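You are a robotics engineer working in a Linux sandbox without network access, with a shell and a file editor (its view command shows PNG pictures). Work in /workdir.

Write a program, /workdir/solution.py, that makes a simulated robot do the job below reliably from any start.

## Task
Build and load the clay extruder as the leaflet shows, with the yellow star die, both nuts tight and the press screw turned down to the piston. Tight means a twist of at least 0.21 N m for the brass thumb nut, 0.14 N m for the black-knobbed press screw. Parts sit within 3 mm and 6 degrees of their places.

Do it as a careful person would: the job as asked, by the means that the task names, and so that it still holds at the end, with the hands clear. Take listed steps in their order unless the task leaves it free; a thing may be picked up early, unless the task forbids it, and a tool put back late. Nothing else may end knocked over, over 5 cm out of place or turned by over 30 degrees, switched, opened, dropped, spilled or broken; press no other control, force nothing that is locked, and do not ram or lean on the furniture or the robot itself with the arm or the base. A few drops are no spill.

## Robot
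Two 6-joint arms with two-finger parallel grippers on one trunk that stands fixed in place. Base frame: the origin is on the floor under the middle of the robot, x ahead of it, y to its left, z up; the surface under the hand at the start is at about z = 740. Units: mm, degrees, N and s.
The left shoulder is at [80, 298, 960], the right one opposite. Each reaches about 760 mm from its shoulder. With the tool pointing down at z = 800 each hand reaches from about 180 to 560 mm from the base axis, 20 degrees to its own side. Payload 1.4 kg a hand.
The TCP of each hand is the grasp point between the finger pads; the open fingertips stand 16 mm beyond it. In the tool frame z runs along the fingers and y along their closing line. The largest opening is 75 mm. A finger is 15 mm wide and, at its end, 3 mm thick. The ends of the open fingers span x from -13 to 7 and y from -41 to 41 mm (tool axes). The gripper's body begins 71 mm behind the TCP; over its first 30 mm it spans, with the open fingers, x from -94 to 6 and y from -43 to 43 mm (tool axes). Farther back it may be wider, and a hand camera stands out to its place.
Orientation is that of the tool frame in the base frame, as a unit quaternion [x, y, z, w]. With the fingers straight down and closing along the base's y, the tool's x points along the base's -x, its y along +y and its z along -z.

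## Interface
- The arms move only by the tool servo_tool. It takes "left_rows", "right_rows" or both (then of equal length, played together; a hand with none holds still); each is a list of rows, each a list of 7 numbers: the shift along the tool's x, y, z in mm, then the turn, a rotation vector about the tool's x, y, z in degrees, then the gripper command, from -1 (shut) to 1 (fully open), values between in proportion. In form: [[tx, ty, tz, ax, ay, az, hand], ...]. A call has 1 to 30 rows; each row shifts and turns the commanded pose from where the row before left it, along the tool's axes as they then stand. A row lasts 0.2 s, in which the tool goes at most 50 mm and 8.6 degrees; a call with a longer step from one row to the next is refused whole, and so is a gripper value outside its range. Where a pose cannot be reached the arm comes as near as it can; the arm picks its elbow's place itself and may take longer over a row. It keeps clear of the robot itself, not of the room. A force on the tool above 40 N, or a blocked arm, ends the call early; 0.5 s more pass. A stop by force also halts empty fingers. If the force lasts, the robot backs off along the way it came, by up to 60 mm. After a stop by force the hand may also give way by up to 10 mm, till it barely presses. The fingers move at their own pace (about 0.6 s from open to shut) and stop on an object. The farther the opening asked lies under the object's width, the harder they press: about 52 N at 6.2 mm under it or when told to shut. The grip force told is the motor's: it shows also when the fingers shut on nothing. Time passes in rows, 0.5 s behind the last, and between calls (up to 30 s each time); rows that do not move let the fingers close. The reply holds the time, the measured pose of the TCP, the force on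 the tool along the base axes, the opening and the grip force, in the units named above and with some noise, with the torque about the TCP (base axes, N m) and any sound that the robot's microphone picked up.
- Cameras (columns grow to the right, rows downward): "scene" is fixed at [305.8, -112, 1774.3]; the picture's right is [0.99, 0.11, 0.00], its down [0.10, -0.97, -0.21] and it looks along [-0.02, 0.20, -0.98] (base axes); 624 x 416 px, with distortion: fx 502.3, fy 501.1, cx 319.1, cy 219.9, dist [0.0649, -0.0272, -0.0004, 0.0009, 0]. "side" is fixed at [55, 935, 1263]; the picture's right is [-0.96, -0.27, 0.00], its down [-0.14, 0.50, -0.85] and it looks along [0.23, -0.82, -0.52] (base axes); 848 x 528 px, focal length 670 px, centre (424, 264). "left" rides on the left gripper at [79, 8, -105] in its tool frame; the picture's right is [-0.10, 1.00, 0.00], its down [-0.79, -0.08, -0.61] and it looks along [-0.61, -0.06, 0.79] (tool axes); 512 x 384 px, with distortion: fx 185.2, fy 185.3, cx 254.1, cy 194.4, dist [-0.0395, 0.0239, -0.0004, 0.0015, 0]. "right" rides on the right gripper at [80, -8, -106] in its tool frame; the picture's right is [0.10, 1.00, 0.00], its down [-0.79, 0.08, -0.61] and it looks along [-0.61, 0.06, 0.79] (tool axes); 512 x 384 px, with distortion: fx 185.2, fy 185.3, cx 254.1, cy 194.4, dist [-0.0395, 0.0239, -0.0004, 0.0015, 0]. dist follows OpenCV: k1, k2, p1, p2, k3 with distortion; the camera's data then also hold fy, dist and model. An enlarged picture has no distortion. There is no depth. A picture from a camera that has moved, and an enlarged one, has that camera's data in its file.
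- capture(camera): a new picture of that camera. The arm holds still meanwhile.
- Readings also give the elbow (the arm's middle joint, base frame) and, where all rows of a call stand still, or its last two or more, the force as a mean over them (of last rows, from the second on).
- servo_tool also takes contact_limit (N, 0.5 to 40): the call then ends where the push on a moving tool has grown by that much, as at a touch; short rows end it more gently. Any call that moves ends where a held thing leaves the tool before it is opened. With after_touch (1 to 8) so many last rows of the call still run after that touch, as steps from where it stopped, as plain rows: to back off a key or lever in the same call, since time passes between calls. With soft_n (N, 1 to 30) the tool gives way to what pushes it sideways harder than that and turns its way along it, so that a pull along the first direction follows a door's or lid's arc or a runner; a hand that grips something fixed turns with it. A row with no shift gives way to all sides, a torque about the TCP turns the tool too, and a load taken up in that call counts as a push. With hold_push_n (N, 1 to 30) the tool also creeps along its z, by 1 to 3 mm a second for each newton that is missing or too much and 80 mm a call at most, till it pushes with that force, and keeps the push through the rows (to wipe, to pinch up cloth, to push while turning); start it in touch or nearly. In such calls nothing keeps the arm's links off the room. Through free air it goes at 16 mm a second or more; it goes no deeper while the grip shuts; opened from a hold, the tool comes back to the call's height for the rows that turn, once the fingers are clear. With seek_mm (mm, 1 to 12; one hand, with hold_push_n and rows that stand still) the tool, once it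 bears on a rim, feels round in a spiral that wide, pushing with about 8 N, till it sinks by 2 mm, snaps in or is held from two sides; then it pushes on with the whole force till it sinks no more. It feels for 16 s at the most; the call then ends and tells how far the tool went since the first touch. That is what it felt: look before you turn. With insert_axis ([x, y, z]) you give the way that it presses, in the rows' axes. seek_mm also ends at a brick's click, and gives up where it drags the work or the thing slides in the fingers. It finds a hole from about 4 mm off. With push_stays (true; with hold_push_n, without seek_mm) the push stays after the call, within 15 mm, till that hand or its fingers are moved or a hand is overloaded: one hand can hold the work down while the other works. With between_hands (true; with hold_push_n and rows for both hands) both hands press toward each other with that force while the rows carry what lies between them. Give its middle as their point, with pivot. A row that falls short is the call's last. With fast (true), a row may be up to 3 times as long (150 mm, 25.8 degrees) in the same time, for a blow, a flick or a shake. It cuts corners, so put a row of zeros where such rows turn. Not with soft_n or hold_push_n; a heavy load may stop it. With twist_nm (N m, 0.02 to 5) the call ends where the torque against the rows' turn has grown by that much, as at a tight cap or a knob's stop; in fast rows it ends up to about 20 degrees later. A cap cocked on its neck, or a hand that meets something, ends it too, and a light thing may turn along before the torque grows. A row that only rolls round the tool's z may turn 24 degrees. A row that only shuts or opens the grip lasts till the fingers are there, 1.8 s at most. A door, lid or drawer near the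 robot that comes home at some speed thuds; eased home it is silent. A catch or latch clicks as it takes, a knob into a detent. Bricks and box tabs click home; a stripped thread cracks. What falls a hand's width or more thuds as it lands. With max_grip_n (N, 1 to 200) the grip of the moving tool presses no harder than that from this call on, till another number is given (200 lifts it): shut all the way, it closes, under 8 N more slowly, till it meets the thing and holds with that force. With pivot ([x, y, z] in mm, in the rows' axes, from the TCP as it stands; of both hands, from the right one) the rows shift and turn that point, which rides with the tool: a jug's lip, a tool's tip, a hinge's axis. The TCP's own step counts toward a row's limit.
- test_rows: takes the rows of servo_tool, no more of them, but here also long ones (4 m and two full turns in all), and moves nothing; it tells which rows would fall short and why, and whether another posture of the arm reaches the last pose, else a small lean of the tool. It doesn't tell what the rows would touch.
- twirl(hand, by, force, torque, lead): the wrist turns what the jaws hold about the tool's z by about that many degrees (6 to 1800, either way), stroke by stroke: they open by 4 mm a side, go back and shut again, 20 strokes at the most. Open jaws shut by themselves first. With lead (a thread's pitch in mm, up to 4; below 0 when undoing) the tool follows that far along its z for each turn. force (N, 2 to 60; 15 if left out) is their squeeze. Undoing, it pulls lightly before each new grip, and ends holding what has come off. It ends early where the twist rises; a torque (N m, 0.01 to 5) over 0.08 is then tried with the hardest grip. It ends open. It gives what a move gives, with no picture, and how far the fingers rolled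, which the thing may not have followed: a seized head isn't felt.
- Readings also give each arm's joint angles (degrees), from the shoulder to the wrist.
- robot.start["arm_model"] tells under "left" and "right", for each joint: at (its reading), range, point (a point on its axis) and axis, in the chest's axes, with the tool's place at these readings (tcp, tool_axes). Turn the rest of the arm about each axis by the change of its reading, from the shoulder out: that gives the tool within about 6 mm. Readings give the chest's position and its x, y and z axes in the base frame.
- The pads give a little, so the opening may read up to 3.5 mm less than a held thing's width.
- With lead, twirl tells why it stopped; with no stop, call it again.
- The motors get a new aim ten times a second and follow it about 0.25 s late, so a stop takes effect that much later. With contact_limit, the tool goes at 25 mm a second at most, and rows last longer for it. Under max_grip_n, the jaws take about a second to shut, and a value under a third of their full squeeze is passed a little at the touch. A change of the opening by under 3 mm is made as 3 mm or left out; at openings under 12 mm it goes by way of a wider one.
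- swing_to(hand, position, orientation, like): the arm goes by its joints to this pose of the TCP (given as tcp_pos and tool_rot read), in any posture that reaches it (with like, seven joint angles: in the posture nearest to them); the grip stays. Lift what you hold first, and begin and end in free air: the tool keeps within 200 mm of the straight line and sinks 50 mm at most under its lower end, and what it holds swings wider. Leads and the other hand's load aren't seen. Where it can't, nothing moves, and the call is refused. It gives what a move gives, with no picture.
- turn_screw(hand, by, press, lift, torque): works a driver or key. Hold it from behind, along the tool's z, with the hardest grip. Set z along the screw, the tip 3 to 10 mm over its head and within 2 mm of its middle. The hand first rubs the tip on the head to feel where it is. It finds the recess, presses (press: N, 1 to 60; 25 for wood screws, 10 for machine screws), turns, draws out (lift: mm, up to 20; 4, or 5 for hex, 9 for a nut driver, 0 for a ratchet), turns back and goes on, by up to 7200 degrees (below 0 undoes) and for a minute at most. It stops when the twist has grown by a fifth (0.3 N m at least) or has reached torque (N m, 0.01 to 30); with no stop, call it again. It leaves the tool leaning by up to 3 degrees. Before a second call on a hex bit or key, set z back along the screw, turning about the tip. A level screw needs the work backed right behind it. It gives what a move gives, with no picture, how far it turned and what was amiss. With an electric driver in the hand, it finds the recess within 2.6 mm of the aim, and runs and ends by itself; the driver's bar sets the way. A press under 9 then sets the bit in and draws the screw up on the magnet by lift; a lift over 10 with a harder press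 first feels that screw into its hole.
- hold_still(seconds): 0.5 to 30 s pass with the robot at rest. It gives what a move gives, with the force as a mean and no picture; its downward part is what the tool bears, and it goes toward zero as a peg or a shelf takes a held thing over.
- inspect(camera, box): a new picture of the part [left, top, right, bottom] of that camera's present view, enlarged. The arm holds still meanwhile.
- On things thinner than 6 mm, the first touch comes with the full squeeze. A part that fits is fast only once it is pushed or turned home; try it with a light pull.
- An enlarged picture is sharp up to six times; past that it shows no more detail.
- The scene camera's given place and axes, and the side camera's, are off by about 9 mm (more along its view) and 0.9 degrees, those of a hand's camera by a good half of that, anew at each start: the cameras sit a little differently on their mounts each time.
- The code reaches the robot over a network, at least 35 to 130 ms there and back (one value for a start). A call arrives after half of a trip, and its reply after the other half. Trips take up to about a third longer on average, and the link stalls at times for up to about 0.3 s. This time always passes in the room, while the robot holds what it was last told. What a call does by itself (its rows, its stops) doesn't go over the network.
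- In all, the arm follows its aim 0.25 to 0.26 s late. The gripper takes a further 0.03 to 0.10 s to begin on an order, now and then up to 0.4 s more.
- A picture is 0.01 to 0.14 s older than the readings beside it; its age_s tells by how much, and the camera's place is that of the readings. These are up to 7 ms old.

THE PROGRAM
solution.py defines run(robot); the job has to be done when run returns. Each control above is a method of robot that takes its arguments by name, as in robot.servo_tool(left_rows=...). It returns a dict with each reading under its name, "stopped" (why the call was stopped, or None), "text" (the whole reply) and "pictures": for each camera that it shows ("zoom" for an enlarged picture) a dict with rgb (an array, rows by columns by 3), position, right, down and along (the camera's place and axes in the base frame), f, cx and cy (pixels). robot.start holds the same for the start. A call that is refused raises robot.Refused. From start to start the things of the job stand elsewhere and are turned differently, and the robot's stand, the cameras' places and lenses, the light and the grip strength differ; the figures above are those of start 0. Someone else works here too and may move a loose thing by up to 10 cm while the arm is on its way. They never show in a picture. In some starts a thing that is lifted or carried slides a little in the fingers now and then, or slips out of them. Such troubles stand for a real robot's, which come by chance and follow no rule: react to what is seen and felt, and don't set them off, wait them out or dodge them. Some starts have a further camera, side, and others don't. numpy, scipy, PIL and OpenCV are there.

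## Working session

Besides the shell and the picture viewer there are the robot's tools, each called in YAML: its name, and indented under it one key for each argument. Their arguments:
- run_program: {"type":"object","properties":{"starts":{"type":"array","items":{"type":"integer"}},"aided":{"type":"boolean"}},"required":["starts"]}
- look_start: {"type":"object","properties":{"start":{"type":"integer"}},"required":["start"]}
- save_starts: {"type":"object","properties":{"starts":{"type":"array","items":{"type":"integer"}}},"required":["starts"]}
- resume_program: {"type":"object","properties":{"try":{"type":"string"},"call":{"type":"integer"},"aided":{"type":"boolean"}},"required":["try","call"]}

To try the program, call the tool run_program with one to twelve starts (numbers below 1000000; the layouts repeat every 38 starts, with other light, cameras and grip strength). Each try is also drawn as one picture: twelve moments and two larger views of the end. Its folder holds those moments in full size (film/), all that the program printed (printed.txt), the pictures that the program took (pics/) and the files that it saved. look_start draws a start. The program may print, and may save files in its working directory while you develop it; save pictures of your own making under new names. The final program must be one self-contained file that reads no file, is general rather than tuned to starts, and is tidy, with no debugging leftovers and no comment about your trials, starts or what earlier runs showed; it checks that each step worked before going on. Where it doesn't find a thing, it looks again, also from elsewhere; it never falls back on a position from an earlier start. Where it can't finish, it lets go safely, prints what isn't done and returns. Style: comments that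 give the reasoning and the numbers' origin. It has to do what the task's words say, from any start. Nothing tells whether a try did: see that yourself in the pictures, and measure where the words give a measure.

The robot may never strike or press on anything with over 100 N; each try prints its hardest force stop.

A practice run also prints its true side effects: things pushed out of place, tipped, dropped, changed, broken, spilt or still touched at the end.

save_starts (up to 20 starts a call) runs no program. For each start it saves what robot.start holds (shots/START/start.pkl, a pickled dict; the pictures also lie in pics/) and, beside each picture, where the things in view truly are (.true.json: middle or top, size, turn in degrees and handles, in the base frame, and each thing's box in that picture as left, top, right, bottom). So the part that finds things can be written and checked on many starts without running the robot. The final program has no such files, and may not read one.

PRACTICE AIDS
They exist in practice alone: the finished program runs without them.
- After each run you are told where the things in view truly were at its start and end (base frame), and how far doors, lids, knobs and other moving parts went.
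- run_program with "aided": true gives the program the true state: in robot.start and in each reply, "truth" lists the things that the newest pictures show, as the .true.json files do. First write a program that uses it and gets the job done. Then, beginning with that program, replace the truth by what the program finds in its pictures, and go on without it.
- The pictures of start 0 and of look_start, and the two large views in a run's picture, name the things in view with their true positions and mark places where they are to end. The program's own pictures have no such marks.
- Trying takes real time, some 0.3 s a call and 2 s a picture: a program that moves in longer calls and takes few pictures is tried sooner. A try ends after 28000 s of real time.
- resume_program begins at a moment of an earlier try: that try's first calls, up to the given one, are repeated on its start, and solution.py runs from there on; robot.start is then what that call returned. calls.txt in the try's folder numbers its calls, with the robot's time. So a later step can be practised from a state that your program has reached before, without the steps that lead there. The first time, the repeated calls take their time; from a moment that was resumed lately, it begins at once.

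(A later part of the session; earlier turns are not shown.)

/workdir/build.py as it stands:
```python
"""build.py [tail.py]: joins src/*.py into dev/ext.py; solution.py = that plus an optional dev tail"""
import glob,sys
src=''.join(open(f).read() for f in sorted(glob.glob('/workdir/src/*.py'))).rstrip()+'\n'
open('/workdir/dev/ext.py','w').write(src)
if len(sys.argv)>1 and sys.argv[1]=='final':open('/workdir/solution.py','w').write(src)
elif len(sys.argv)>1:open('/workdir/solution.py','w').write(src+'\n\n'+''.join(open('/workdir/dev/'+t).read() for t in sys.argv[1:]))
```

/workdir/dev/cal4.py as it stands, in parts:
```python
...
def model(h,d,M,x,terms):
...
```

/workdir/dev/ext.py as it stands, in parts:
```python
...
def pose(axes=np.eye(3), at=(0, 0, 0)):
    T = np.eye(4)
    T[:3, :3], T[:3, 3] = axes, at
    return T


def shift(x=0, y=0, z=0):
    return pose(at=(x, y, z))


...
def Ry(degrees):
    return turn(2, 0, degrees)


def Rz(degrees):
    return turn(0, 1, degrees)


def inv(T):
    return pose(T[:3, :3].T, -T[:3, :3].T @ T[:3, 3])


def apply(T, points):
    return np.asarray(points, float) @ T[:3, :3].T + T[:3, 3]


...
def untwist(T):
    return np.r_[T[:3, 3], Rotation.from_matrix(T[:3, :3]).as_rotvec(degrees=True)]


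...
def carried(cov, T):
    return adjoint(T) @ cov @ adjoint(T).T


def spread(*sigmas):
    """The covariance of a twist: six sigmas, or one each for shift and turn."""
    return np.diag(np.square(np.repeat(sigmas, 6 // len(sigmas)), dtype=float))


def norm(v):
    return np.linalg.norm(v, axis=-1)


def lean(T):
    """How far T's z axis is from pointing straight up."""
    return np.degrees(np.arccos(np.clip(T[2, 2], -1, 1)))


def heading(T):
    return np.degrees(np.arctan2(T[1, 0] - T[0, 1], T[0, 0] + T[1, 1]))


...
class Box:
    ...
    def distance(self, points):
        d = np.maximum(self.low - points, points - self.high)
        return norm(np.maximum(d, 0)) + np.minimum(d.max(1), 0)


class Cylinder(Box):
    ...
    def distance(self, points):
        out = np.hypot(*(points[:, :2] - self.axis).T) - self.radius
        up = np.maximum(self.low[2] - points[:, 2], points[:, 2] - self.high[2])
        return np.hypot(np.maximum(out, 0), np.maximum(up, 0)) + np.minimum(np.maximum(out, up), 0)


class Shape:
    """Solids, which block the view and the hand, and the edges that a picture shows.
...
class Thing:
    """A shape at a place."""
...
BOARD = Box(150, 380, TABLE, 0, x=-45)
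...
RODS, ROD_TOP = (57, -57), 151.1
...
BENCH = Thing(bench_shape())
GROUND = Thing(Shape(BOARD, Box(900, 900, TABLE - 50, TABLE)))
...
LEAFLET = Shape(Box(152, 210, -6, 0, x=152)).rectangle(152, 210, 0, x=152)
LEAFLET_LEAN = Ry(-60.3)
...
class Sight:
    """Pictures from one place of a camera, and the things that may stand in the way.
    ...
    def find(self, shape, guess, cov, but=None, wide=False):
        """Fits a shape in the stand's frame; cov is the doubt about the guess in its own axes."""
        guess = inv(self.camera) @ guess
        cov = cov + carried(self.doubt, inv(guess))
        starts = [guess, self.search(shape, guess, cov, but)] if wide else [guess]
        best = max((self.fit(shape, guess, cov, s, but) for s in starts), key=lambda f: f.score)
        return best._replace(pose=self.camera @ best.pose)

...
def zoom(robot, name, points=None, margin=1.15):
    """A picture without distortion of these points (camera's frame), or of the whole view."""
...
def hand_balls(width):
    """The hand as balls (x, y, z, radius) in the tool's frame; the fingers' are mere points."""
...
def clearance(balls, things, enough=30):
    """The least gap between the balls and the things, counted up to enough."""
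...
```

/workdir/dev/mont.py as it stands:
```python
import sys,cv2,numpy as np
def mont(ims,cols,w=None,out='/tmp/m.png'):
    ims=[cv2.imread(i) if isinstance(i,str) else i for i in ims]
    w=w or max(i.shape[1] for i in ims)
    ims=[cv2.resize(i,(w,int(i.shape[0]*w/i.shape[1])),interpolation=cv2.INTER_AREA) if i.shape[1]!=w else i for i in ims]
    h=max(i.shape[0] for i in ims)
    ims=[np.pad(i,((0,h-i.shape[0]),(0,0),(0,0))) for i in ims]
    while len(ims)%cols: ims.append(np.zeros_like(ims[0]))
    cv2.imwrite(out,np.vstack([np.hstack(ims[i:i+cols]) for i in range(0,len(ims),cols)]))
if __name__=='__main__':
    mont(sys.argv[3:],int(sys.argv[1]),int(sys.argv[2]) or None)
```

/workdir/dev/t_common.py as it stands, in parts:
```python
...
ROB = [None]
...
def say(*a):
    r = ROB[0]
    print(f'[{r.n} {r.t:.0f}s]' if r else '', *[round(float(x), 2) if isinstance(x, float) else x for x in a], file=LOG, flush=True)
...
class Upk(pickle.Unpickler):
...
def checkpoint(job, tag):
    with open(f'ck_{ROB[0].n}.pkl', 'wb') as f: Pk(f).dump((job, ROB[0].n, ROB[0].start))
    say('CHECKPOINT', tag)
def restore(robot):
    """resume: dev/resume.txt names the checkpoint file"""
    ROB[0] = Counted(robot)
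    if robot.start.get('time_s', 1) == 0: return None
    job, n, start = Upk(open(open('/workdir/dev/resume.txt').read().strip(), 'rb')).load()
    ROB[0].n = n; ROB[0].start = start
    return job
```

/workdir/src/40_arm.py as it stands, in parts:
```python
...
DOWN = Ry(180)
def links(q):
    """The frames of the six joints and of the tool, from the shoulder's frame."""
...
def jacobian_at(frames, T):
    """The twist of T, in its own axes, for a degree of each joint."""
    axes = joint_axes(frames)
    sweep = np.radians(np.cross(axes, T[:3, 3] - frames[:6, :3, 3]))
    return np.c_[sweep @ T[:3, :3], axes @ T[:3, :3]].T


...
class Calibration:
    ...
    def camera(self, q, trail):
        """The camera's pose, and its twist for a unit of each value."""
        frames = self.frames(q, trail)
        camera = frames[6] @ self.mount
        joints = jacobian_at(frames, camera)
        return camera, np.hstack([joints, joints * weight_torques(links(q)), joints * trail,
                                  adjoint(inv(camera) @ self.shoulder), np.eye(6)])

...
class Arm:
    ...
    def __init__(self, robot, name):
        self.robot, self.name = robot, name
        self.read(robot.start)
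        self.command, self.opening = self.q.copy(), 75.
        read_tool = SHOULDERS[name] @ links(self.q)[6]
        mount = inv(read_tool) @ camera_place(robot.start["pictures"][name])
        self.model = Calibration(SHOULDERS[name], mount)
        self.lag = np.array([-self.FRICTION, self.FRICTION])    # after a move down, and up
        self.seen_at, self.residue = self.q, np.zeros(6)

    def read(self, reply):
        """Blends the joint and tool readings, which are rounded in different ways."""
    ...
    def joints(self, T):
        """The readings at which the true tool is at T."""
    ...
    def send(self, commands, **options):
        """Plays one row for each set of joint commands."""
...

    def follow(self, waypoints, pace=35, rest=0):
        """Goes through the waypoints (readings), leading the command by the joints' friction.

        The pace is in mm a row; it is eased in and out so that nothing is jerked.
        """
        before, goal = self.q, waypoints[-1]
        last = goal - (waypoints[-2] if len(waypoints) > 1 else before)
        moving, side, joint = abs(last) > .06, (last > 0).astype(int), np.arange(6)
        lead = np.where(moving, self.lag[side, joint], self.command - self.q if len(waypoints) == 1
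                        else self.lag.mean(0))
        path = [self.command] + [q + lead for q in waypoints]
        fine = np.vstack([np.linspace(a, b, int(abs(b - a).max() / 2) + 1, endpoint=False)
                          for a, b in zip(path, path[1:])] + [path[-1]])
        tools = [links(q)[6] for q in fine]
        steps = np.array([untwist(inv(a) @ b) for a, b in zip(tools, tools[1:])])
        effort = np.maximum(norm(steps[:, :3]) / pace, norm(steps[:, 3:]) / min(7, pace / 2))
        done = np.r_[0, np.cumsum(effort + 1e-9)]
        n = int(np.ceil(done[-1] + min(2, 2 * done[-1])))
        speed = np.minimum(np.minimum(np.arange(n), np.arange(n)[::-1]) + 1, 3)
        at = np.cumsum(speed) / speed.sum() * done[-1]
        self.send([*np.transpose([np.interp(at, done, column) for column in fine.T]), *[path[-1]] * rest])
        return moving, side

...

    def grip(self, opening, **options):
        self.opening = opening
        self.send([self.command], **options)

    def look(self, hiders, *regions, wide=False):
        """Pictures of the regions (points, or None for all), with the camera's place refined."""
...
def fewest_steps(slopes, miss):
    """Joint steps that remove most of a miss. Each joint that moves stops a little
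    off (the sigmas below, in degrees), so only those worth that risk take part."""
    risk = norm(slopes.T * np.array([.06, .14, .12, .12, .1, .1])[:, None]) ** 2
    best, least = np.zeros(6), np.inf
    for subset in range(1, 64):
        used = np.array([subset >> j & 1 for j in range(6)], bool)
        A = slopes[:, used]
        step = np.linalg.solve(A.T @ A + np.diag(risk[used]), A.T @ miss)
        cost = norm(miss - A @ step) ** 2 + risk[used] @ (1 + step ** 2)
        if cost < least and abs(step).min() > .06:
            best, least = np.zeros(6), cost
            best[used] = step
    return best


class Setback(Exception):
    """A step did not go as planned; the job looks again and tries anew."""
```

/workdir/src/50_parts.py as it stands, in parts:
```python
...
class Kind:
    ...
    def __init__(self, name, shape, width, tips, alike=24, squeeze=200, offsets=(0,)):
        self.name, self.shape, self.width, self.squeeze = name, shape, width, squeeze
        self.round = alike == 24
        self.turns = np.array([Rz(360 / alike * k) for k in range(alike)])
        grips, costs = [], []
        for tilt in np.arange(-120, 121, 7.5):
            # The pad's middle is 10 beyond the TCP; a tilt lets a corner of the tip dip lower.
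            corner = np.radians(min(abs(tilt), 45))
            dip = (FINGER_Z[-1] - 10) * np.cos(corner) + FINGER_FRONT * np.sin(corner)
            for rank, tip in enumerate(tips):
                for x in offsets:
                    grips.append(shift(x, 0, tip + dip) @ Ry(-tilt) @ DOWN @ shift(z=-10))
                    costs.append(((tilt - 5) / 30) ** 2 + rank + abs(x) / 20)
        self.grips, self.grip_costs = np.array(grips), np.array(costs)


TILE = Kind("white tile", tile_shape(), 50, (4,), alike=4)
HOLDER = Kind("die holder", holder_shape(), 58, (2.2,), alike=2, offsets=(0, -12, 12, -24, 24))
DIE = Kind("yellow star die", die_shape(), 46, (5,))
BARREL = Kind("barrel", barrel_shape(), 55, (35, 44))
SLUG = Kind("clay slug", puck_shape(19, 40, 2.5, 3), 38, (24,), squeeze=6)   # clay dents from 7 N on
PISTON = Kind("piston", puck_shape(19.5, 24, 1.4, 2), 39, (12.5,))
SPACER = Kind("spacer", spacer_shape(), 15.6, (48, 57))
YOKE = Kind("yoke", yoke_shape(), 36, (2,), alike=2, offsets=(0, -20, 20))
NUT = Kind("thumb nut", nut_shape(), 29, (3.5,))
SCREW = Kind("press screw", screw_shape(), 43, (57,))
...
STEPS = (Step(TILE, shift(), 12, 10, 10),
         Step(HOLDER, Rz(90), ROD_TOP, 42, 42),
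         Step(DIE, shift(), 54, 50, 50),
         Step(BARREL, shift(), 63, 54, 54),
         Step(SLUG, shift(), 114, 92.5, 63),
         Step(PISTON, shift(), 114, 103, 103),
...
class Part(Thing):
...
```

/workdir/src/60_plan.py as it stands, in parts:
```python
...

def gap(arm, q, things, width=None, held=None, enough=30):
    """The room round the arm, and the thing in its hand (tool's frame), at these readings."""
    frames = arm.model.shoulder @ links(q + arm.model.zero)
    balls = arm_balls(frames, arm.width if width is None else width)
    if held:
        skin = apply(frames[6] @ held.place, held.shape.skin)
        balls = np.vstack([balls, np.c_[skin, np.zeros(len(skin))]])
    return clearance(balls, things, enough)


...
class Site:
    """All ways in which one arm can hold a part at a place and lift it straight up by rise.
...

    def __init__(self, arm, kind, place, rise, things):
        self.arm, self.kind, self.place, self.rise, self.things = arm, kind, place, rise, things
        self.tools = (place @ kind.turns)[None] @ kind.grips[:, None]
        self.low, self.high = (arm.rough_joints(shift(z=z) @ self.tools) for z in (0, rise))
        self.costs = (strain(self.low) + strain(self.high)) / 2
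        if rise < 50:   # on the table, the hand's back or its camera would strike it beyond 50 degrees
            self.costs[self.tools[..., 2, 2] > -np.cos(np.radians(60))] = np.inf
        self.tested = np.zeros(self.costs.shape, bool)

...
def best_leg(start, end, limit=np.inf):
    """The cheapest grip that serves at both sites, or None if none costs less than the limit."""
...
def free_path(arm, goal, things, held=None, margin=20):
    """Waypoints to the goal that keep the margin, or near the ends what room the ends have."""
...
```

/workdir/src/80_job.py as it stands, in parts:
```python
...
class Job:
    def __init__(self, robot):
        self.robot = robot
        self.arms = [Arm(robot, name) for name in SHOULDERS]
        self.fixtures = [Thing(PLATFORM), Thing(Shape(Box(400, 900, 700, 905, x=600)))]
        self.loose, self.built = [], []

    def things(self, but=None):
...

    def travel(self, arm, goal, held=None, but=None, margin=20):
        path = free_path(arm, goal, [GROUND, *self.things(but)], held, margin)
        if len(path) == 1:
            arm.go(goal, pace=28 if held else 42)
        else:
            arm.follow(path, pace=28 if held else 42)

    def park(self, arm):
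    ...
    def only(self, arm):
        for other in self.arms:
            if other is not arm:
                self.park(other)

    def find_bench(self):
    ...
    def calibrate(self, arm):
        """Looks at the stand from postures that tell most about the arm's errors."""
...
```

```bash
cd /workdir/src && python3 - <<'E'
s=open('40_arm.py').read()
a=s.index('    def follow(self');b=s.index('    def grip(self')
s=s[:a]+'''    def lead(self, step):
        """How far the command must lead the joints for this step.

        Every move comes with a tremor of some tenths of a degree. A joint that is to
        stay is commanded to the middle of its friction band, where that can't shift it.
        """
        share = np.clip(step / .3, -1, 1) * np.where(abs(step) > 1, 1, .85)
        return self.lag.mean(0) + share * (self.lag[1] - self.lag[0]) / 2

    def follow(self, waypoints, pace=35):
        """Goes through the waypoints (readings) at a pace in mm a row, eased in and out."""
        steps = np.diff([self.q, *waypoints], axis=0)
        path = [self.command] + [q + self.lead(step) for q, step in zip(waypoints, steps)]
        fine = np.vstack([np.linspace(a, b, int(abs(b - a).max() / 2) + 1, endpoint=False)
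                          for a, b in zip(path, path[1:])] + [path[-1]])
        tools = [links(q)[6] for q in fine]
        moves = np.array([untwist(inv(a) @ b) for a, b in zip(tools, tools[1:])])
        effort = np.maximum(norm(moves[:, :3]) / pace, norm(moves[:, 3:]) / np.clip(pace / 2, 3, 7))
        done = np.r_[0, np.cumsum(effort + 1e-9)]
        n = int(np.ceil(done[-1] + min(2, 2 * done[-1])))
        speed = np.minimum(np.minimum(np.arange(n), np.arange(n)[::-1]) + 1, 3)
        at = np.cumsum(speed) / speed.sum() * done[-1]
        self.send(np.transpose([np.interp(at, done, column) for column in fine.T]))

    def go(self, goal, pace=35):
        """One move through free air, from which the joints' present friction is learnt."""
        step = goal - self.q
        self.follow([goal], pace)
        short = np.clip(goal - self.q, -1, 1)
        far = abs(step) > 1
        self.lag += short * np.where(far, np.where([step < 0, step > 0], .55, .15), .25)
        band = np.clip((self.lag[1] - self.lag[0]) / 2, .4 * self.FRICTION, 2 * self.FRICTION)
        self.lag = np.clip(self.lag.mean(0), -2, 2) + [-band, band]

    def settle(self, T, within=1., point=np.eye(4), tries=8, height=2.):
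        """Corrects until the point (a pose in the tool's frame) is where T puts it,
        within so much to the sides and in height, and the tool's turn within a degree."""
        scale = 1 / np.array([within, within, height, 1.2, 1.2, 1.2])
        for attempt in range(tries + 1):
            here = self.tool @ point
            turned = untwist(T @ inv(self.tool))[3:]
            miss = np.r_[(T @ point - here)[:3, 3], turned] * scale
            if norm(miss) < 1 or attempt == tries:
                break
            goal = self.joints(T)
            if norm(miss / scale) < 6:
                frames = self.model.frames(self.q, self.trail)
                slopes = jacobian_at(frames, pose(at=here[:3, 3])) * scale[:, None]
                goal = self.q + fewest_steps(slopes, miss)
            self.go(goal, pace=12)
        return norm(miss) < 1

'''+s[b:]
s=s.replace("np.array([.06, .14, .12, .12, .1, .1])","np.array([.08, .2, .25, .2, .12, .15])")
open('40_arm.py','w').write(s)
s=open('80_job.py').read()
s=s.replace('''        self.loose, self.built = [], []
''','''        self.loose, self.built, self.held = [], [], None
''').replace('''    def travel(self, arm, goal, held=None, but=None, margin=20):
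        path = free_path(arm, goal, [GROUND, *self.things(but)], held, margin)
        if len(path) == 1:
            arm.go(goal, pace=28 if held else 42)
        else:
            arm.follow(path, pace=28 if held else 42)
''','''    def travel(self, arm, goal, margin=20):
        path = free_path(arm, goal, [GROUND, *self.things()], arm.held, margin)
        if len(path) == 1:
            arm.go(goal, pace=28 if arm.held else 42)
        else:
            arm.follow(path, pace=28 if arm.held else 42)
''').replace("self.loose, self.built, self.held = [], [], None","self.loose, self.built = [], []")
s+='''    def route(self, part, step):
        """The first leg of the cheapest way to the seat: straight there, or to a free spot first."""
        kind, things = part.kind, self.things(part)
        starts = [Site(arm, kind, part.place, HOVER, things) for arm in self.arms]
        seat = step.spot @ shift(z=step.release)
        rise = max(ROD_TOP + 14 - step.release, 25)
        ends = [Site(arm, kind, seat, rise, things, free=True) for arm in self.arms]
        best, least = None, 40
        for start, end in zip(starts, ends):
            if leg := best_leg(start, end, least):
                best, least = (leg, None), leg.cost
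        for place in self.free_spots(kind, things) if least > 12 else ():
            stops = [Site(arm, kind, place, HOVER, things) for arm in self.arms]
            for start, stop in zip(starts, stops):
                for again, end in zip(stops, ends):
                    first = best_leg(start, stop, least - 9)
                    if first and (second := best_leg(again, end, least - 8 - first.cost)):
                        best, least = (first, place), first.cost + second.cost + 8
        if best is None:
            raise Setback(f"no grip takes the {kind.name} to its place")
        return best

    def free_spots(self, kind, things):
        """Places on the board, well clear of all else, where a part could be laid down."""
        for x in (-160, -120, -80, 0, 60):
            for y in range(-260, 261, 40):
                for rest in kind.rests[:1]:
                    for yaw in (0,) if kind.round and lean(rest) < 1 else range(0, 360 // min(len(kind.turns), 2), 45):
                        place = shift(x, y) @ Rz(yaw) @ rest
                        skin = apply(place, kind.shape.skin)
                        if (BOARD.distance(skin * (1, 1, 0) - (0, 0, 6)).max() < -5
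                                and clearance(np.c_[skin, 0 * skin[:, 0]], things) > 18):
                            yield place

    def slide(self, arm, T, stride=25):
        """Takes the tool straight to T, in strides that each correct the one before."""
        start = arm.tool
        n = int(np.ceil(norm((T - start)[:3, 3]) / stride))
        for k in range(1, n + 1):
            arm.go(arm.joints(shift(z=(start[2, 3] - T[2, 3]) * (1 - k / n)) @ T), pace=12)

    def look_at(self, arm, thing, margin=12):
        corners = thing.shape.corners
        corners = corners + margin * np.sign(corners - thing.shape.middle)
        return arm.look(self.things(), None, apply(thing.place, corners))

    def measure(self, arm, part):
        """Measures a loose part with the hand's camera."""
        sight = self.look_at(arm, part, 20)
        doubt = carried(spread(6, 6, 1, .5, .5, 6), inv(pose(part.place[:3, :3])))
        found = sight.find(part.shape, part.place, doubt, part, wide=True)
        if found.score < .4:
            raise Setback(f"the {part.kind.name} is not where it was")
        part.place = part.kind.squared(found.pose)

    def pick(self, part, leg):
        arm, kind = leg.arm, part.kind
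        self.only(arm)
        arm.opening = min(75, kind.width + 24)
        self.travel(arm, arm.joints(shift(z=HOVER) @ leg.start))
        self.measure(arm, part)
        grips = part.place @ kind.turns @ kind.grips[leg.grip]
        tool = grips[norm((grips - leg.start)[:, :3, :3].reshape(-1, 9)).argmin()]
        q, things = arm.joints(tool), self.things(part)
        arm.opening = max((min(75, kind.width + extra) for extra in (18, 14, 10, 7)),
                          key=lambda w: min(gap(arm, q, things, w), (w - kind.width) / 2))
        self.slide(arm, shift(z=HOVER - 15) @ tool)
        arm.settle(shift(z=HOVER - 15) @ tool, 2, height=5)
        self.slide(arm, shift(z=1) @ tool, 15)
        arm.settle(tool, 1.5, height=1.2)
        before = arm.tool
        arm.grip(0, max_grip_n=kind.squeeze)
        if abs(arm.width - kind.width + 1) > 4:
            arm.grip(75)
            raise Setback(f"the fingers missed the {kind.name}")
        self.loose.remove(part)
        arm.held, arm.held_doubt = part, spread(1.5, .6, 1.5, .7, 2, 1)
        part.place = inv(before) @ part.place
        part.place[1, 3] -= apply(part.place, apply(kind.grips[leg.grip], (0, 0, 10)) * (0, 0, 1))[1]
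        self.slide(arm, shift(z=HOVER) @ tool, HOVER)

    def check_hand(self, arm):
        """Measures how the part sits in the fingers, since it may have slid or dropped."""
        part = arm.held
        if abs(arm.width - part.kind.width + 1) > 4:
            arm.held = None
            raise Setback(f"the {part.kind.name} slipped out of the fingers")
        seen = Thing(part.shape, arm.tool @ part.place)
        corners = part.shape.corners + 8 * np.sign(part.shape.corners - part.shape.middle)
        sight = arm.look([*self.things(), seen], None, apply(seen.place, corners))
        tool = arm.tool
        sight = Sight(sight.views[1:], tool @ arm.model.mount, spread(.1, .03), sight.hiders)
        doubt = carried(arm.held_doubt, inv(part.place) @ shift(z=10))
        found = sight.find(part.shape, tool @ part.place, doubt, seen, wide=True)
        part.place = inv(tool) @ found.pose

    def aim(self, arm, planned, place):
        """The tool pose near the planned one that brings the held part to the place."""
        part = arm.held
        would = inv(place) @ planned @ part.place
        alike = 360 / len(part.kind.turns)
        yaw = heading(would) if part.kind.round else round(heading(would) / alike) * alike
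        return place @ Rz(yaw) @ inv(part.place)

    def set_down(self, leg, place):
        arm, part = leg.arm, leg.arm.held
        self.travel(arm, arm.joints(shift(z=HOVER) @ leg.end))
        self.check_hand(arm)
        tool = self.aim(arm, leg.end, place)
        self.slide(arm, shift(z=4) @ tool)
        arm.follow([arm.joints(shift(z=-2) @ tool)], pace=4)
        self.let_go(arm)
        part.place = place
        self.loose.append(part)
        self.slide(arm, shift(z=HOVER) @ tool)

    def let_go(self, arm, extra=8):
        part, arm.held = arm.held, None
        part.place = arm.tool @ part.place
        arm.grip(min(75, part.kind.width + extra))

    def insert(self, leg, step):
        arm, part = leg.arm, leg.arm.held
        top = max(ROD_TOP + 14, step.release + 25)

        def at(z, x=0, y=0):
            return self.aim(arm, leg.end, shift(x, y, z) @ step.spot)

        def foot():
            return (inv(step.spot) @ arm.tool @ part.place)[:3, 3]

        self.travel(arm, arm.joints(at(top)))
        self.check_hand(arm)
        arm.settle(at(top), 1.5, part.place, height=5)
        if top > step.entry + 20:
            self.slide(arm, at(step.entry + 10))
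            self.check_hand(arm)
        depth = min(step.entry - step.release, 6)
        for attempt in range(12):
            x, y = .45 * np.sqrt(attempt) * np.array([np.cos(2.4 * attempt), np.sin(2.4 * attempt)])
            ok = arm.settle(at(step.entry + 4, x, y), .6, part.place)
            say('hover', ok, x, y, foot(), np.array(arm.reply['ft_force']))
            arm.follow([arm.joints(at(step.entry - depth - 2, x, y))], pace=3)
            say('down', foot(), np.array(arm.reply['ft_force']))
            for rub in range(3):
                if foot()[2] < step.entry - .6 * depth:
                    break
                base = arm.joints(at(step.entry - depth - 4, x, y))
                slopes = np.linalg.inv(jacobian_at(arm.model.frames(arm.q, 0), pose(at=(arm.tool @ part.place)[:3, 3])))
                base = base + arm.lag.mean(0)
                r = 1.5 + rub
                arm.send([base + slopes @ (r * np.cos(a), r * np.sin(a), -2, 0, 0, 0) for a in np.arange(8) * np.pi / 3] + [base + slopes[:, 2] * -2])
                say('rub', foot(), np.array(arm.reply['ft_force']))
            if foot()[2] < step.entry - .6 * depth:
                break
        else:
            raise Setback(f"the {part.kind.name} does not go in")
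        for z in np.linspace(foot()[2], step.release - 2, int((foot()[2] - step.release) / 20) + 2)[1:]:
            arm.follow([arm.joints(at(z))], pace=8)
            say('lower', z, foot(), np.array(arm.reply['ft_force']))
        if part.kind in (NUT, SCREW):
            return
        tool = arm.tool
        self.let_go(arm)
        self.built.append(part)
        part.place = shift(z=step.seat - part.place[2, 3]) @ part.place
        self.slide(arm, shift(z=25) @ tool)
        found = self.look_at(arm, part).find(part.shape, part.place, spread(1, 1, 1.5, 1, 1, 1), part, wide=True)
        say('placed', part.kind.name, found.score, untwist(found.pose))
        self.slide(arm, shift(z=max(25, top - step.release - 20)) @ tool, 35)

'''
open('80_job.py','w').write(s)
s=open('40_arm.py').read()
s=s.replace("self.command, self.opening = self.q.copy(), 75.","self.command, self.opening, self.held = self.q.copy(), 75., None")
open('40_arm.py','w').write(s)
s=open('60_plan.py').read()
s=s.replace("rise, things):\n        self.arm,","rise, things, free=False):\n        self.arm,").replace("        if rise < 50:   # on","        if not free:   # on").replace("def gap(","HOVER = 45      # the hand waits this far above a grip, which leaves the fingertips above any part\n\n\ndef gap(")
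open('60_plan.py','w').write(s)
s=open('50_parts.py').read()
s=s.replace('''        self.grips, self.grip_costs = np.array(grips), np.array(costs)
''','''        self.grips, self.grip_costs = np.array(grips), np.array(costs)
        self.rests = [np.eye(4)]

    def squared(self, place):
        """The same place, but a tipped round part is turned about its axis till its y is level."""
        if self.round and lean(place) > 8:
            return place @ Rz(np.degrees(np.arctan2(-place[2, 1], -place[2, 0])))
        return place
''')
open('50_parts.py','w').write(s)
E
cd /workdir && cat > dev/t_aided.py <<'E'
NAMES = {'tile': TILE, 'holder': HOLDER, 'star': DIE, 'barrel': BARREL, 'slug': SLUG, 'piston': PISTON, 'spacer': SPACER, 'yoke': YOKE, 'nut': NUT, 'screw': SCREW}
def record_survey(job):
    robot = job.robot
    views = [zoom(robot, 'scene')]; truth = robot.truth
    for y in (-400, -200, 0, 200, 400):
        for x in (-120, 100):
            views.append(zoom(robot, 'scene', apply(inv(job.scene_camera), Shape(Box(120, 110, -12, 40, x, y)).corners), 1))
    pickle.dump(dict(views=[(cv2.imencode('.png', v.rgb)[1], v.f, v.centre) for v in views], camera=job.scene_camera, base=job.base, truth=truth), open('survey.pkl', 'wb'))
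    return truth
def aided_parts(job, truth):
    S = np.array([t for t in truth if 'stand' in t['name']][0]['centre']) * (1, 1, 0) + (0, 0, 752); job.S = S
    for t in truth:
        c = np.array(t['centre']) - S; kind = next((k for n, k in NAMES.items() if n in t['name']), None)
        if kind: job.loose.append(Part(kind, shift(*c) @ Rz(t['yaw']) @ Ry(t['tilt']) @ shift(z=-t['size'][2] / 2)))
        elif 'die' in t['name']: job.fixtures.append(Thing(DIE.shape, shift(*c[:2])))
        elif 'leaflet' in t['name']: job.fixtures.append(Thing(LEAFLET, shift(*c[:2], -12) @ Rz(t['yaw'] + 90) @ shift(-20) @ shift(-75) @ LEAFLET_LEAN)); say(t)
def tell(job, name):
    for t in job.robot.truth or []:
        if name in t['name']: say('TRUTH', t['name'], np.array(t['centre']) - job.S, t['yaw'], t.get('tilt'))
_ch = Job.check_hand
def ch(self, arm):
    b = arm.held.place.copy(); _ch(self, arm); say('  hand', arm.width, untwist(arm.held.place @ inv(b)), 'foot', (arm.held.place - b)[:3, 3])
Job.check_hand = ch
_me = Job.measure
def me(self, arm, part):
    b = part.place.copy(); _me(self, arm, part); say('  measure', part.kind.name, (part.place - b)[:3, 3], lean(part.place))
Job.measure = me
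E
cat > dev/t_exp3.py <<'E'
def run(robot):
    job = restore(robot); robot = ROB[0]
    if job is None:
        job = Job(robot); job.find_bench(); aided_parts(job, record_survey(job))
        for arm in job.arms[::-1]: job.calibrate(arm)
        checkpoint(job, 'cal')
    try:
      for step in STEPS[len(job.built):]:
        while True:
            part = [p for p in job.loose if p.kind is step.kind][0]; t = time.process_time()
            leg, place = job.route(part, step)
            say('ROUTE', step.kind.name, leg.arm.name, leg.cost, untwist(step.kind.grips[leg.grip] @ DOWN), None if place is None else untwist(place), time.process_time() - t)
            job.pick(part, leg)
            if place is None: job.insert(leg, step); break
            job.set_down(leg, place)
        tell(job, step.kind.name.split()[-1]); checkpoint(job, step.kind.name)
        if step.kind is NUT: break
    except Exception: say(traceback.format_exc())
E
python3 build.py t_common.py t_aided.py t_exp3.py
```

```text
(no output)
```

run_program:
  starts: [0,2]
  aided: true

```text
start 0: the program crashed; ended at 9 s after 14 calls; force stops 0; side effects: none; picture: runs/012_start0/film.png
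truly, at the start (base frame, mm): white catch tile middle [243.0, 205.0, 758.0], turned -90.0 degrees; silver die holder middle [262.0, 478.0, 758.0], turned 166.0 degrees; yellow star die middle [477.0, 147.0, 758.0], turned -162.0 degrees; aluminium barrel middle [343.0, 285.0, 782.0], turned -90.0 degrees; terracotta clay slug middle [258.0, 340.0, 772.0], turned -169.0 degrees; black piston middle [421.0, 391.0, 764.0], turned -174.0 degrees; steel spacer tube middle [438.0, 280.0, 789.0], turned -90.0 degrees; steel spacer tube middle [438.0, 350.0, 789.0], turned -90.0 degrees; red yoke middle [354.0, -65.0, 759.0], turned 97.0 degrees; brass thumb nut middle [291.0, -203.0, 759.0], turned 71.0 degrees; brass thumb nut middle [465.0, -135.0, 759.0], turned -75.0 degrees; black-knobbed press screw middle [529.0, -16.0, 755.0], turned -2.0 degrees; green strip die middle [238.0, -35.0, 758.0], turned -90.0 degrees; blue coil die middle [238.0, 125.0, 758.0], turned -90.0 degrees; extruder parts board middle [338.0, 120.0, 761.0], turned -90.0 degrees; red extruder stand middle [383.0, 120.0, 827.0], turned -90.0 degrees
truly, at the end (base frame, mm): white catch tile middle [243.0, 205.0, 758.0], turned -90.0 degrees; silver die holder middle [262.0, 478.0, 758.0], turned 166.0 degrees; yellow star die middle [477.0, 147.0, 758.0], turned -162.0 degrees; aluminium barrel middle [343.0, 285.0, 782.0], turned -90.0 degrees; terracotta clay slug middle [258.0, 340.0, 772.0], turned -169.0 degrees; black piston middle [421.0, 391.0, 764.0], turned -174.0 degrees; steel spacer tube middle [438.0, 280.0, 789.0], turned -90.0 degrees; steel spacer tube middle [438.0, 350.0, 789.0], turned -90.0 degrees; red yoke middle [354.0, -65.0, 759.0], turned 97.0 degrees; brass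 thumb nut middle [291.0, -203.0, 759.0], turned 71.0 degrees; brass thumb nut middle [465.0, -135.0, 759.0], turned -75.0 degrees; black-knobbed press screw middle [529.0, -16.0, 755.0], turned -2.0 degrees
Traceback (most recent call last):
  File "solution.py", line 1389, in run
    job = Job(robot); job.find_bench(); aided_parts(job, record_survey(job))
                                        ~~~~~~~~~~~^^^^^^^^^^^^^^^^^^^^^^^^^
  File "solution.py", line 1369, in aided_parts
    S = np.array([t for t in truth if 'stand' in t['name']][0]['centre']) * (1, 1, 0) + (0, 0, 752); job.S = S
                 ~~~~~~~~~~~~~~~~~~~~~~~~~~~~~~~~~~~~~~~~~~^^^
IndexError: list index out of range

start 2: the program crashed; ended at 9 s after 14 calls; force stops 0; side effects: none; picture: runs/012_start2/film.png
truly, at the start (base frame, mm): white catch tile middle [326.0, 220.0, 758.0], turned -178.0 degrees; silver die holder middle [318.0, 410.0, 758.0], turned 109.0 degrees; yellow star die middle [338.0, 45.0, 758.0], turned -90.0 degrees; aluminium barrel middle [443.0, 285.0, 782.0], turned -90.0 degrees; terracotta clay slug middle [572.0, 452.0, 772.0], turned 71.0 degrees; black piston middle [418.0, 406.0, 764.0], turned -176.0 degrees; steel spacer tube middle [538.0, 280.0, 789.0], turned -90.0 degrees; steel spacer tube middle [538.0, 350.0, 789.0], turned -90.0 degrees; red yoke middle [409.0, -56.0, 759.0], turned -77.0 degrees; brass thumb nut middle [309.0, -259.0, 759.0], turned -141.0 degrees; brass thumb nut middle [303.0, -125.0, 759.0], turned 165.0 degrees; black-knobbed press screw middle [493.0, -118.0, 767.0], turned 98.0 degrees; green strip die middle [338.0, -35.0, 758.0], turned -90.0 degrees; blue coil die middle [338.0, 125.0, 758.0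], turned -90.0 degrees; extruder parts board middle [438.0, 120.0, 761.0], turned -90.0 degrees; red extruder stand middle [483.0, 120.0, 827.0], turned -90.0 degrees
truly, at the end (base frame, mm): white catch tile middle [326.0, 220.0, 758.0], turned -178.0 degrees; silver die holder middle [318.0, 410.0, 758.0], turned 109.0 degrees; yellow star die middle [338.0, 45.0, 758.0], turned -90.0 degrees; aluminium barrel middle [443.0, 285.0, 782.0], turned -90.0 degrees; terracotta clay slug middle [572.0, 452.0, 772.0], turned 71.0 degrees; black piston middle [418.0, 406.0, 764.0], turned -176.0 degrees; steel spacer tube middle [538.0, 280.0, 789.0], turned -90.0 degrees; steel spacer tube middle [538.0, 350.0, 789.0], turned -90.0 degrees; red yoke middle [409.0, -56.0, 759.0], turned -77.0 degrees; brass thumb nut middle [309.0, -259.0, 759.0], turned -141.0 degrees; brass thumb nut middle [303.0, -125.0, 759.0], turned 165.0 degrees; black-knobbed press screw middle [493.0, -118.0, 767.0], turned 98.0 degrees
Traceback (most recent call last):
  File "solution.py", line 1389, in run
    job = Job(robot); job.find_bench(); aided_parts(job, record_survey(job))
                                        ~~~~~~~~~~~^^^^^^^^^^^^^^^^^^^^^^^^^
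  File "solution.py", line 1369, in aided_parts
    S = np.array([t for t in truth if 'stand' in t['name']][0]['centre']) * (1, 1, 0) + (0, 0, 752); job.S = S
                 ~~~~~~~~~~~~~~~~~~~~~~~~~~~~~~~~~~~~~~~~~~^^^
IndexError: list index out of range
```

```bash
cd /workdir && for s in 0 2; do grep -v 'cam miss' runs/012_start$s/log.txt | tr -s ' ' | cut -c1-170 | head -90; done
```

```text
(no output)
```

```bash
cd /workdir && wc -l src/*.py solution.py; sed -i "s/views = \[zoom(robot, 'scene')\]; truth = robot.truth/robot.capture(camera='scene'); views = [zoom(robot, 'scene')]; truth = robot.truth/" dev/t_aided.py && python3 build.py t_common.py t_aided.py t_exp3.py
```

```text
    17 src/00_head.py
    84 src/10_poses.py
   220 src/20_shapes.py
   176 src/30_vision.py
   291 src/40_arm.py
    66 src/45_hand.py
    64 src/50_parts.py
    93 src/60_plan.py
    37 src/70_scene.py
   242 src/80_job.py
  1403 solution.py
  2693 total
```

run_program:
  starts: [0,2]
  aided: true

```text
start 0: the program crashed; ended at 9 s after 15 calls; force stops 0; side effects: none; picture: runs/013_start0/film.png
truly, at the start (base frame, mm): white catch tile middle [243.0, 205.0, 758.0], turned -90.0 degrees; silver die holder middle [262.0, 478.0, 758.0], turned 166.0 degrees; yellow star die middle [477.0, 147.0, 758.0], turned -162.0 degrees; aluminium barrel middle [343.0, 285.0, 782.0], turned -90.0 degrees; terracotta clay slug middle [258.0, 340.0, 772.0], turned -169.0 degrees; black piston middle [421.0, 391.0, 764.0], turned -174.0 degrees; steel spacer tube middle [438.0, 280.0, 789.0], turned -90.0 degrees; steel spacer tube middle [438.0, 350.0, 789.0], turned -90.0 degrees; red yoke middle [354.0, -65.0, 759.0], turned 97.0 degrees; brass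 thumb nut middle [291.0, -203.0, 759.0], turned 71.0 degrees; brass thumb nut middle [465.0, -135.0, 759.0], turned -75.0 degrees; black-knobbed press screw middle [529.0, -16.0, 755.0], turned -2.0 degrees; green strip die middle [238.0, -35.0, 758.0], turned -90.0 degrees; blue coil die middle [238.0, 125.0, 758.0], turned -90.0 degrees; extruder parts board middle [338.0, 120.0, 761.0], turned -90.0 degrees; red extruder stand middle [383.0, 120.0, 827.0], turned -90.0 degrees
truly, at the end (base frame, mm): white catch tile middle [243.0, 205.0, 758.0], turned -90.0 degrees; silver die holder middle [262.0, 478.0, 758.0], turned 166.0 degrees; yellow star die middle [477.0, 147.0, 758.0], turned -162.0 degrees; aluminium barrel middle [343.0, 285.0, 782.0], turned -90.0 degrees; terracotta clay slug middle [258.0, 340.0, 772.0], turned -169.0 degrees; black piston middle [421.0, 391.0, 764.0], turned -174.0 degrees; steel spacer tube middle [438.0, 280.0, 789.0], turned -90.0 degrees; steel spacer tube middle [438.0, 350.0, 789.0], turned -90.0 degrees; red yoke middle [354.0, -65.0, 759.0], turned 97.0 degrees; brass thumb nut middle [291.0, -203.0, 759.0], turned 71.0 degrees; brass thumb nut middle [465.0, -135.0, 759.0], turned -75.0 degrees; black-knobbed press screw middle [529.0, -16.0, 755.0], turned -2.0 degrees
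Traceback (most recent call last):
  File "solution.py", line 1389, in run
    job = Job(robot); job.find_bench(); aided_parts(job, record_survey(job))
                                        ~~~~~~~~~~~^^^^^^^^^^^^^^^^^^^^^^^^^
  File "solution.py", line 1369, in aided_parts
    S = np.array([t for t in truth if 'stand' in t['name']][0]['centre']) * (1, 1, 0) + (0, 0, 752); job.S = S
                 ~~~~~~~~~~~~~~~~~~~~~~~~~~~~~~~~~~~~~~~~~~^^^
IndexError: list index out of range

start 2: the program crashed; ended at 9 s after 15 calls; force stops 0; side effects: none; picture: runs/013_start2/film.png
truly, at the start (base frame, mm): white catch tile middle [326.0, 220.0, 758.0], turned -178.0 degrees; silver die holder middle [318.0, 410.0, 758.0], turned 109.0 degrees; yellow star die middle [338.0, 45.0, 758.0], turned -90.0 degrees; aluminium barrel middle [443.0, 285.0, 782.0], turned -90.0 degrees; terracotta clay slug middle [572.0, 452.0, 772.0], turned 71.0 degrees; black piston middle [418.0, 406.0, 764.0], turned -176.0 degrees; steel spacer tube middle [538.0, 280.0, 789.0], turned -90.0 degrees; steel spacer tube middle [538.0, 350.0, 789.0], turned -90.0 degrees; red yoke middle [409.0, -56.0, 759.0], turned -77.0 degrees; brass thumb nut middle [309.0, -259.0, 759.0], turned -141.0 degrees; brass thumb nut middle [303.0, -125.0, 759.0], turned 165.0 degrees; black-knobbed press screw middle [493.0, -118.0, 767.0], turned 98.0 degrees; green strip die middle [338.0, -35.0, 758.0], turned -90.0 degrees; blue coil die middle [338.0, 125.0, 758.0], turned -90.0 degrees; extruder parts board middle [438.0, 120.0, 761.0], turned -90.0 degrees; red extruder stand middle [483.0, 120.0, 827.0], turned -90.0 degrees
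truly, at the end (base frame, mm): white catch tile middle [326.0, 220.0, 758.0], turned -178.0 degrees; silver die holder middle [318.0, 410.0, 758.0], turned 109.0 degrees; yellow star die middle [338.0, 45.0, 758.0], turned -90.0 degrees; aluminium barrel middle [443.0, 285.0, 782.0], turned -90.0 degrees; terracotta clay slug middle [572.0, 452.0, 772.0], turned 71.0 degrees; black piston middle [418.0, 406.0, 764.0], turned -176.0 degrees; steel spacer tube middle [538.0, 280.0, 789.0], turned -90.0 degrees; steel spacer tube middle [538.0, 350.0, 789.0], turned -90.0 degrees; red yoke middle [409.0, -56.0, 759.0], turned -77.0 degrees; brass thumb nut middle [309.0, -259.0, 759.0], turned -141.0 degrees; brass thumb nut middle [303.0, -125.0, 759.0], turned 165.0 degrees; black-knobbed press screw middle [493.0, -118.0, 767.0], turned 98.0 degrees
Traceback (most recent call last):
  File "solution.py", line 1389, in run
    job = Job(robot); job.find_bench(); aided_parts(job, record_survey(job))
                                        ~~~~~~~~~~~^^^^^^^^^^^^^^^^^^^^^^^^^
  File "solution.py", line 1369, in aided_parts
    S = np.array([t for t in truth if 'stand' in t['name']][0]['centre']) * (1, 1, 0) + (0, 0, 752); job.S = S
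                 ~~~~~~~~~~~~~~~~~~~~~~~~~~~~~~~~~~~~~~~~~~^^^
IndexError: list index out of range
```

```bash
cd /workdir && for s in 0 2; do grep -v 'cam miss' runs/013_start$s/log.txt | tr -s ' ' | cut -c1-170 | head -70; done
```

```text
(no output)
```

```bash
cd /workdir && python3 - <<'E'
s=open('dev/t_aided.py').read()
s=s.replace("robot.capture(camera='scene'); views = [zoom(robot, 'scene')]; truth = robot.truth","robot.capture(camera='scene'); truth = list({(t['name'], tuple(t['centre'])): t for t in (robot.truth or []) + robot.start.get('truth', [])}.values()); views = [zoom(robot, 'scene')]")
s=s.replace("S = np.array([t for t in truth if 'stand' in t['name']][0]['centre']) * (1, 1, 0) + (0, 0, 752)","S = np.mean([t['centre'] for t in truth if 'spacer' in t['name']], 0) - (55, 195, 37)")
open('dev/t_aided.py','w').write(s)
E
python3 build.py t_common.py t_aided.py t_exp3.py
```

```text
(no output)
```

run_program:
  starts: [0,2]
  aided: true

```text
start 0: the program ran to its end; ended at 66 s after 58 calls; force stops 0; side effects: none; picture: runs/014_start0/film.png
truly, at the start (base frame, mm): white catch tile middle [243.0, 205.0, 758.0], turned -90.0 degrees; silver die holder middle [262.0, 478.0, 758.0], turned 166.0 degrees; yellow star die middle [477.0, 147.0, 758.0], turned -162.0 degrees; aluminium barrel middle [343.0, 285.0, 782.0], turned -90.0 degrees; terracotta clay slug middle [258.0, 340.0, 772.0], turned -169.0 degrees; black piston middle [421.0, 391.0, 764.0], turned -174.0 degrees; steel spacer tube middle [438.0, 280.0, 789.0], turned -90.0 degrees; steel spacer tube middle [438.0, 350.0, 789.0], turned -90.0 degrees; red yoke middle [354.0, -65.0, 759.0], turned 97.0 degrees; brass thumb nut middle [291.0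, -203.0, 759.0], turned 71.0 degrees; brass thumb nut middle [465.0, -135.0, 759.0], turned -75.0 degrees; black-knobbed press screw middle [529.0, -16.0, 755.0], turned -2.0 degrees; green strip die middle [238.0, -35.0, 758.0], turned -90.0 degrees; blue coil die middle [238.0, 125.0, 758.0], turned -90.0 degrees; extruder parts board middle [338.0, 120.0, 761.0], turned -90.0 degrees; red extruder stand middle [383.0, 120.0, 827.0], turned -90.0 degrees
truly, at the end (base frame, mm): white catch tile middle [243.0, 205.0, 758.0], turned -90.0 degrees; silver die holder middle [262.0, 478.0, 758.0], turned 166.0 degrees; yellow star die middle [477.0, 147.0, 758.0], turned -162.0 degrees; aluminium barrel middle [343.0, 285.0, 782.0], turned -90.0 degrees; terracotta clay slug middle [258.0, 340.0, 772.0], turned -169.0 degrees; black piston middle [421.0, 391.0, 764.0], turned -174.0 degrees; steel spacer tube middle [438.0, 280.0, 789.0], turned -90.0 degrees; steel spacer tube middle [438.0, 350.0, 789.0], turned -90.0 degrees; red yoke middle [354.0, -65.0, 759.0], turned 97.0 degrees; brass thumb nut middle [291.0, -203.0, 759.0], turned 71.0 degrees; brass thumb nut middle [465.0, -135.0, 759.0], turned -75.0 degrees; black-knobbed press screw middle [529.0, -16.0, 755.0], turned -2.0 degrees; red extruder stand middle [383.0, 120.0, 827.0], turned -90.0 degrees

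start 2: the program ran to its end; ended at 72 s after 58 calls; force stops 0; side effects: none; picture: runs/014_start2/film.png
truly, at the start (base frame, mm): white catch tile middle [326.0, 220.0, 758.0], turned -178.0 degrees; silver die holder middle [318.0, 410.0, 758.0], turned 109.0 degrees; yellow star die middle [338.0, 45.0, 758.0], turned -90.0 degrees; aluminium barrel middle [443.0, 285.0, 782.0], turned -90.0 degrees; terracotta clay slug middle [572.0, 452.0, 772.0], turned 71.0 degrees; black piston middle [418.0, 406.0, 764.0], turned -176.0 degrees; steel spacer tube middle [538.0, 280.0, 789.0], turned -90.0 degrees; steel spacer tube middle [538.0, 350.0, 789.0], turned -90.0 degrees; red yoke middle [409.0, -56.0, 759.0], turned -77.0 degrees; brass thumb nut middle [309.0, -259.0, 759.0], turned -141.0 degrees; brass thumb nut middle [303.0, -125.0, 759.0], turned 165.0 degrees; black-knobbed press screw middle [493.0, -118.0, 767.0], turned 98.0 degrees; green strip die middle [338.0, -35.0, 758.0], turned -90.0 degrees; blue coil die middle [338.0, 125.0, 758.0], turned -90.0 degrees; extruder parts board middle [438.0, 120.0, 761.0], turned -90.0 degrees; red extruder stand middle [483.0, 120.0, 827.0], turned -90.0 degrees
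truly, at the end (base frame, mm): white catch tile middle [326.0, 220.0, 758.0], turned -178.0 degrees; silver die holder middle [318.0, 410.0, 758.0], turned 109.0 degrees; yellow star die middle [338.0, 45.0, 758.0], turned -90.0 degrees; aluminium barrel middle [443.0, 285.0, 782.0], turned -90.0 degrees; terracotta clay slug middle [572.0, 452.0, 772.0], turned 71.0 degrees; black piston middle [418.0, 406.0, 764.0], turned -176.0 degrees; steel spacer tube middle [538.0, 280.0, 789.0], turned -90.0 degrees; steel spacer tube middle [538.0, 350.0, 789.0], turned -90.0 degrees; red yoke middle [409.0, -56.0, 759.0], turned -77.0 degrees; brass thumb nut middle [309.0, -259.0, 759.0], turned -141.0 degrees; brass thumb nut middle [303.0, -125.0, 759.0], turned 165.0 degrees; black-knobbed press screw middle [493.0, -118.0, 767.0], turned 98.0 degrees; blue coil die middle [338.0, 125.0, 758.0], turned -90.0 degrees; red extruder stand middle [483.0, 120.0, 827.0], turned -90.0 degrees; extruder parts board middle [438.0, 120.0, 761.0], turned -90.0 degrees; green strip die middle [338.0, -35.0, 758.0], turned -90.0 degrees
```

```bash
cd /workdir && for s in 0 2; do grep -v 'cam miss' runs/014_start$s/log.txt | tr -s ' ' | cut -c1-170 | head -70; done
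```

```text
[58 66s] CHECKPOINT cal
[58 66s] Traceback (most recent call last):
 File "solution.py", line 1396, in run
 leg, place = job.route(part, step)
 ~~~~~~~~~^^^^^^^^^^^^
 File "solution.py", line 1139, in route
 raise Setback(f"no grip takes the {kind.name} to its place")
<run_path>.Setback: no grip takes the white tile to its place

[58 72s] CHECKPOINT cal
[58 72s] Traceback (most recent call last):
 File "solution.py", line 1396, in run
 leg, place = job.route(part, step)
 ~~~~~~~~~^^^^^^^^^^^^
 File "solution.py", line 1139, in route
 raise Setback(f"no grip takes the {kind.name} to its place")
<run_path>.Setback: no grip takes the white tile to its place
```

```bash
cd /workdir && cat > dev/off.py <<'E'
import sys;sys.path.insert(0,'/workdir/dev');sys.path.insert(0,'/workdir')
exec(open('/workdir/dev/ext.py').read());exec(open('/workdir/dev/t_common.py').read());exec(open('/workdir/dev/t_aided.py').read())
from mont import mont
def load(f): return Upk(open(f,'rb')).load()[0]
E
cat > /tmp/t.py <<'E'
exec(open('/workdir/dev/off.py').read())
job=load('runs/014_start0/ck_58.pkl');arm=job.arms[0]
job.fixtures=[BENCH];job.loose=[]
for step in STEPS:
    kind=step.kind;seat=step.spot@shift(z=step.release);print(kind.name)
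    for gi,G in enumerate(kind.grips):
        tilt=-untwist(G@DOWN)[4]
        if abs(tilt)>46 or round(tilt)%15 or (kind is not HOLDER and kind.grip_costs[gi]-((tilt-5)/30)**2>.5):continue
        out=[]
        for S in kind.turns[:13:3] if kind.round else kind.turns[:2]:
            b=hand_balls(round(kind.width+7));T=seat@S@G
            out.append(min(clearance(np.c_[apply(shift(z=z)@T,b[:,:3]),b[:,3]],job.things()) for z in (0,10,20,40,60)))
        if step.kind in (TILE,HOLDER,BARREL) :print('  ',round(tilt),G[:3,3].round(),np.round(out,1))
    job.built.append(Part(kind,step.spot@shift(z=step.seat)))
    if kind is BARREL:break
E
python3 /tmp/t.py
```

```text
white tile
   -45 [ 7.  0. 20.] [ 1.9 -7. ]
   -30 [ 5.  0. 21.] [ 1.9 -7.7]
   -15 [ 3.  0. 21.] [  1.9 -22.1]
   0 [-0.  0. 20.] [ -0.3 -21.8]
   15 [-3.  0. 21.] [ 0.1 -6.3]
   30 [-5.  0. 21.] [-0.2 -7.8]
   45 [-7.  0. 20.] [ -0.2 -31.5]
die holder
   -45 [ 7.  0. 18.] [-6.2 -6.2]
   -45 [-5.  0. 18.] [-6.8 -6.8]
   -45 [19.  0. 18.] [-1.1 -1.1]
   -45 [-17.   0.  18.] [-10.4 -10.4]
   -45 [31.  0. 18.] [10.2 10.2]
   -30 [ 5.  0. 19.] [-6.4 -6.4]
   -30 [-7.  0. 19.] [-13.2 -13.2]
   -30 [17.  0. 19.] [-6.5 -6.5]
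   -30 [-19.   0.  19.] [-25.2 -25.2]
   -30 [29.  0. 19.] [-4.6 -4.6]
   -15 [ 3.  0. 19.] [-22.1 -22.1]
   -15 [-9.  0. 19.] [-34.1 -34.1]
   -15 [15.  0. 19.] [-10.1 -10.1]
   -15 [-21.   0.  19.] [-24.9 -24.9]
   -15 [27.  0. 19.] [-6.5 -6.5]
   0 [-0.  0. 18.] [-21. -21.]
   0 [-12.   0.  18.] [-9.4 -9.4]
   0 [12.  0. 18.] [-27.1 -27.1]
   0 [-24.   0.  18.] [-5.8 -5.8]
   0 [24.  0. 18.] [-22.8 -22.8]
   15 [-3.  0. 19.] [-6.2 -6.2]
   15 [-15.   0.  19.] [-4.6 -4.6]
   15 [ 9.  0. 19.] [-6.8 -6.8]
   15 [-27.   0.  19.] [-1.3 -1.3]
   15 [21.  0. 19.] [-11.9 -11.9]
   30 [-5.  0. 19.] [1.3 1.3]
   30 [-17.   0.  19.] [-6.8 -6.8]
   30 [ 7.  0. 19.] [2.5 2.5]
   30 [-29.   0.  19.] [-10.5 -10.5]
   30 [19.  0. 19.] [-2.4 -2.4]
   45 [-7.  0. 18.] [-18.7 -18.7]
   45 [-19.   0.  18.] [-24. -24.]
   45 [ 5.  0. 18.] [-10. -10.]
   45 [-31.   0.  18.] [-21.5 -21.5]
   45 [17.  0. 18.] [-5.3 -5.3]
yellow star die
barrel
   -45 [ 7.  0. 51.] [15.1 -3.4 -5.2 -3.4 15.1]
   -30 [ 5.  0. 52.] [13.6 -3.2 -3.6 -3.2 13.6]
   -15 [ 3.  0. 52.] [ 6.4 -1.9  2.6 -1.9  6.4]
   0 [-0.  0. 51.] [ 1.8 -1.7 13.7 -1.7  1.8]
   15 [-3.  0. 52.] [ 3.7 -2.3 27.3 -2.3  3.7]
   30 [-5.  0. 52.] [ 4.9 -0.7 11.2 -0.7  4.9]
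   45 [-7.  0. 51.] [ 8.1 -0.7 -6.4 -0.7  8.1]
```

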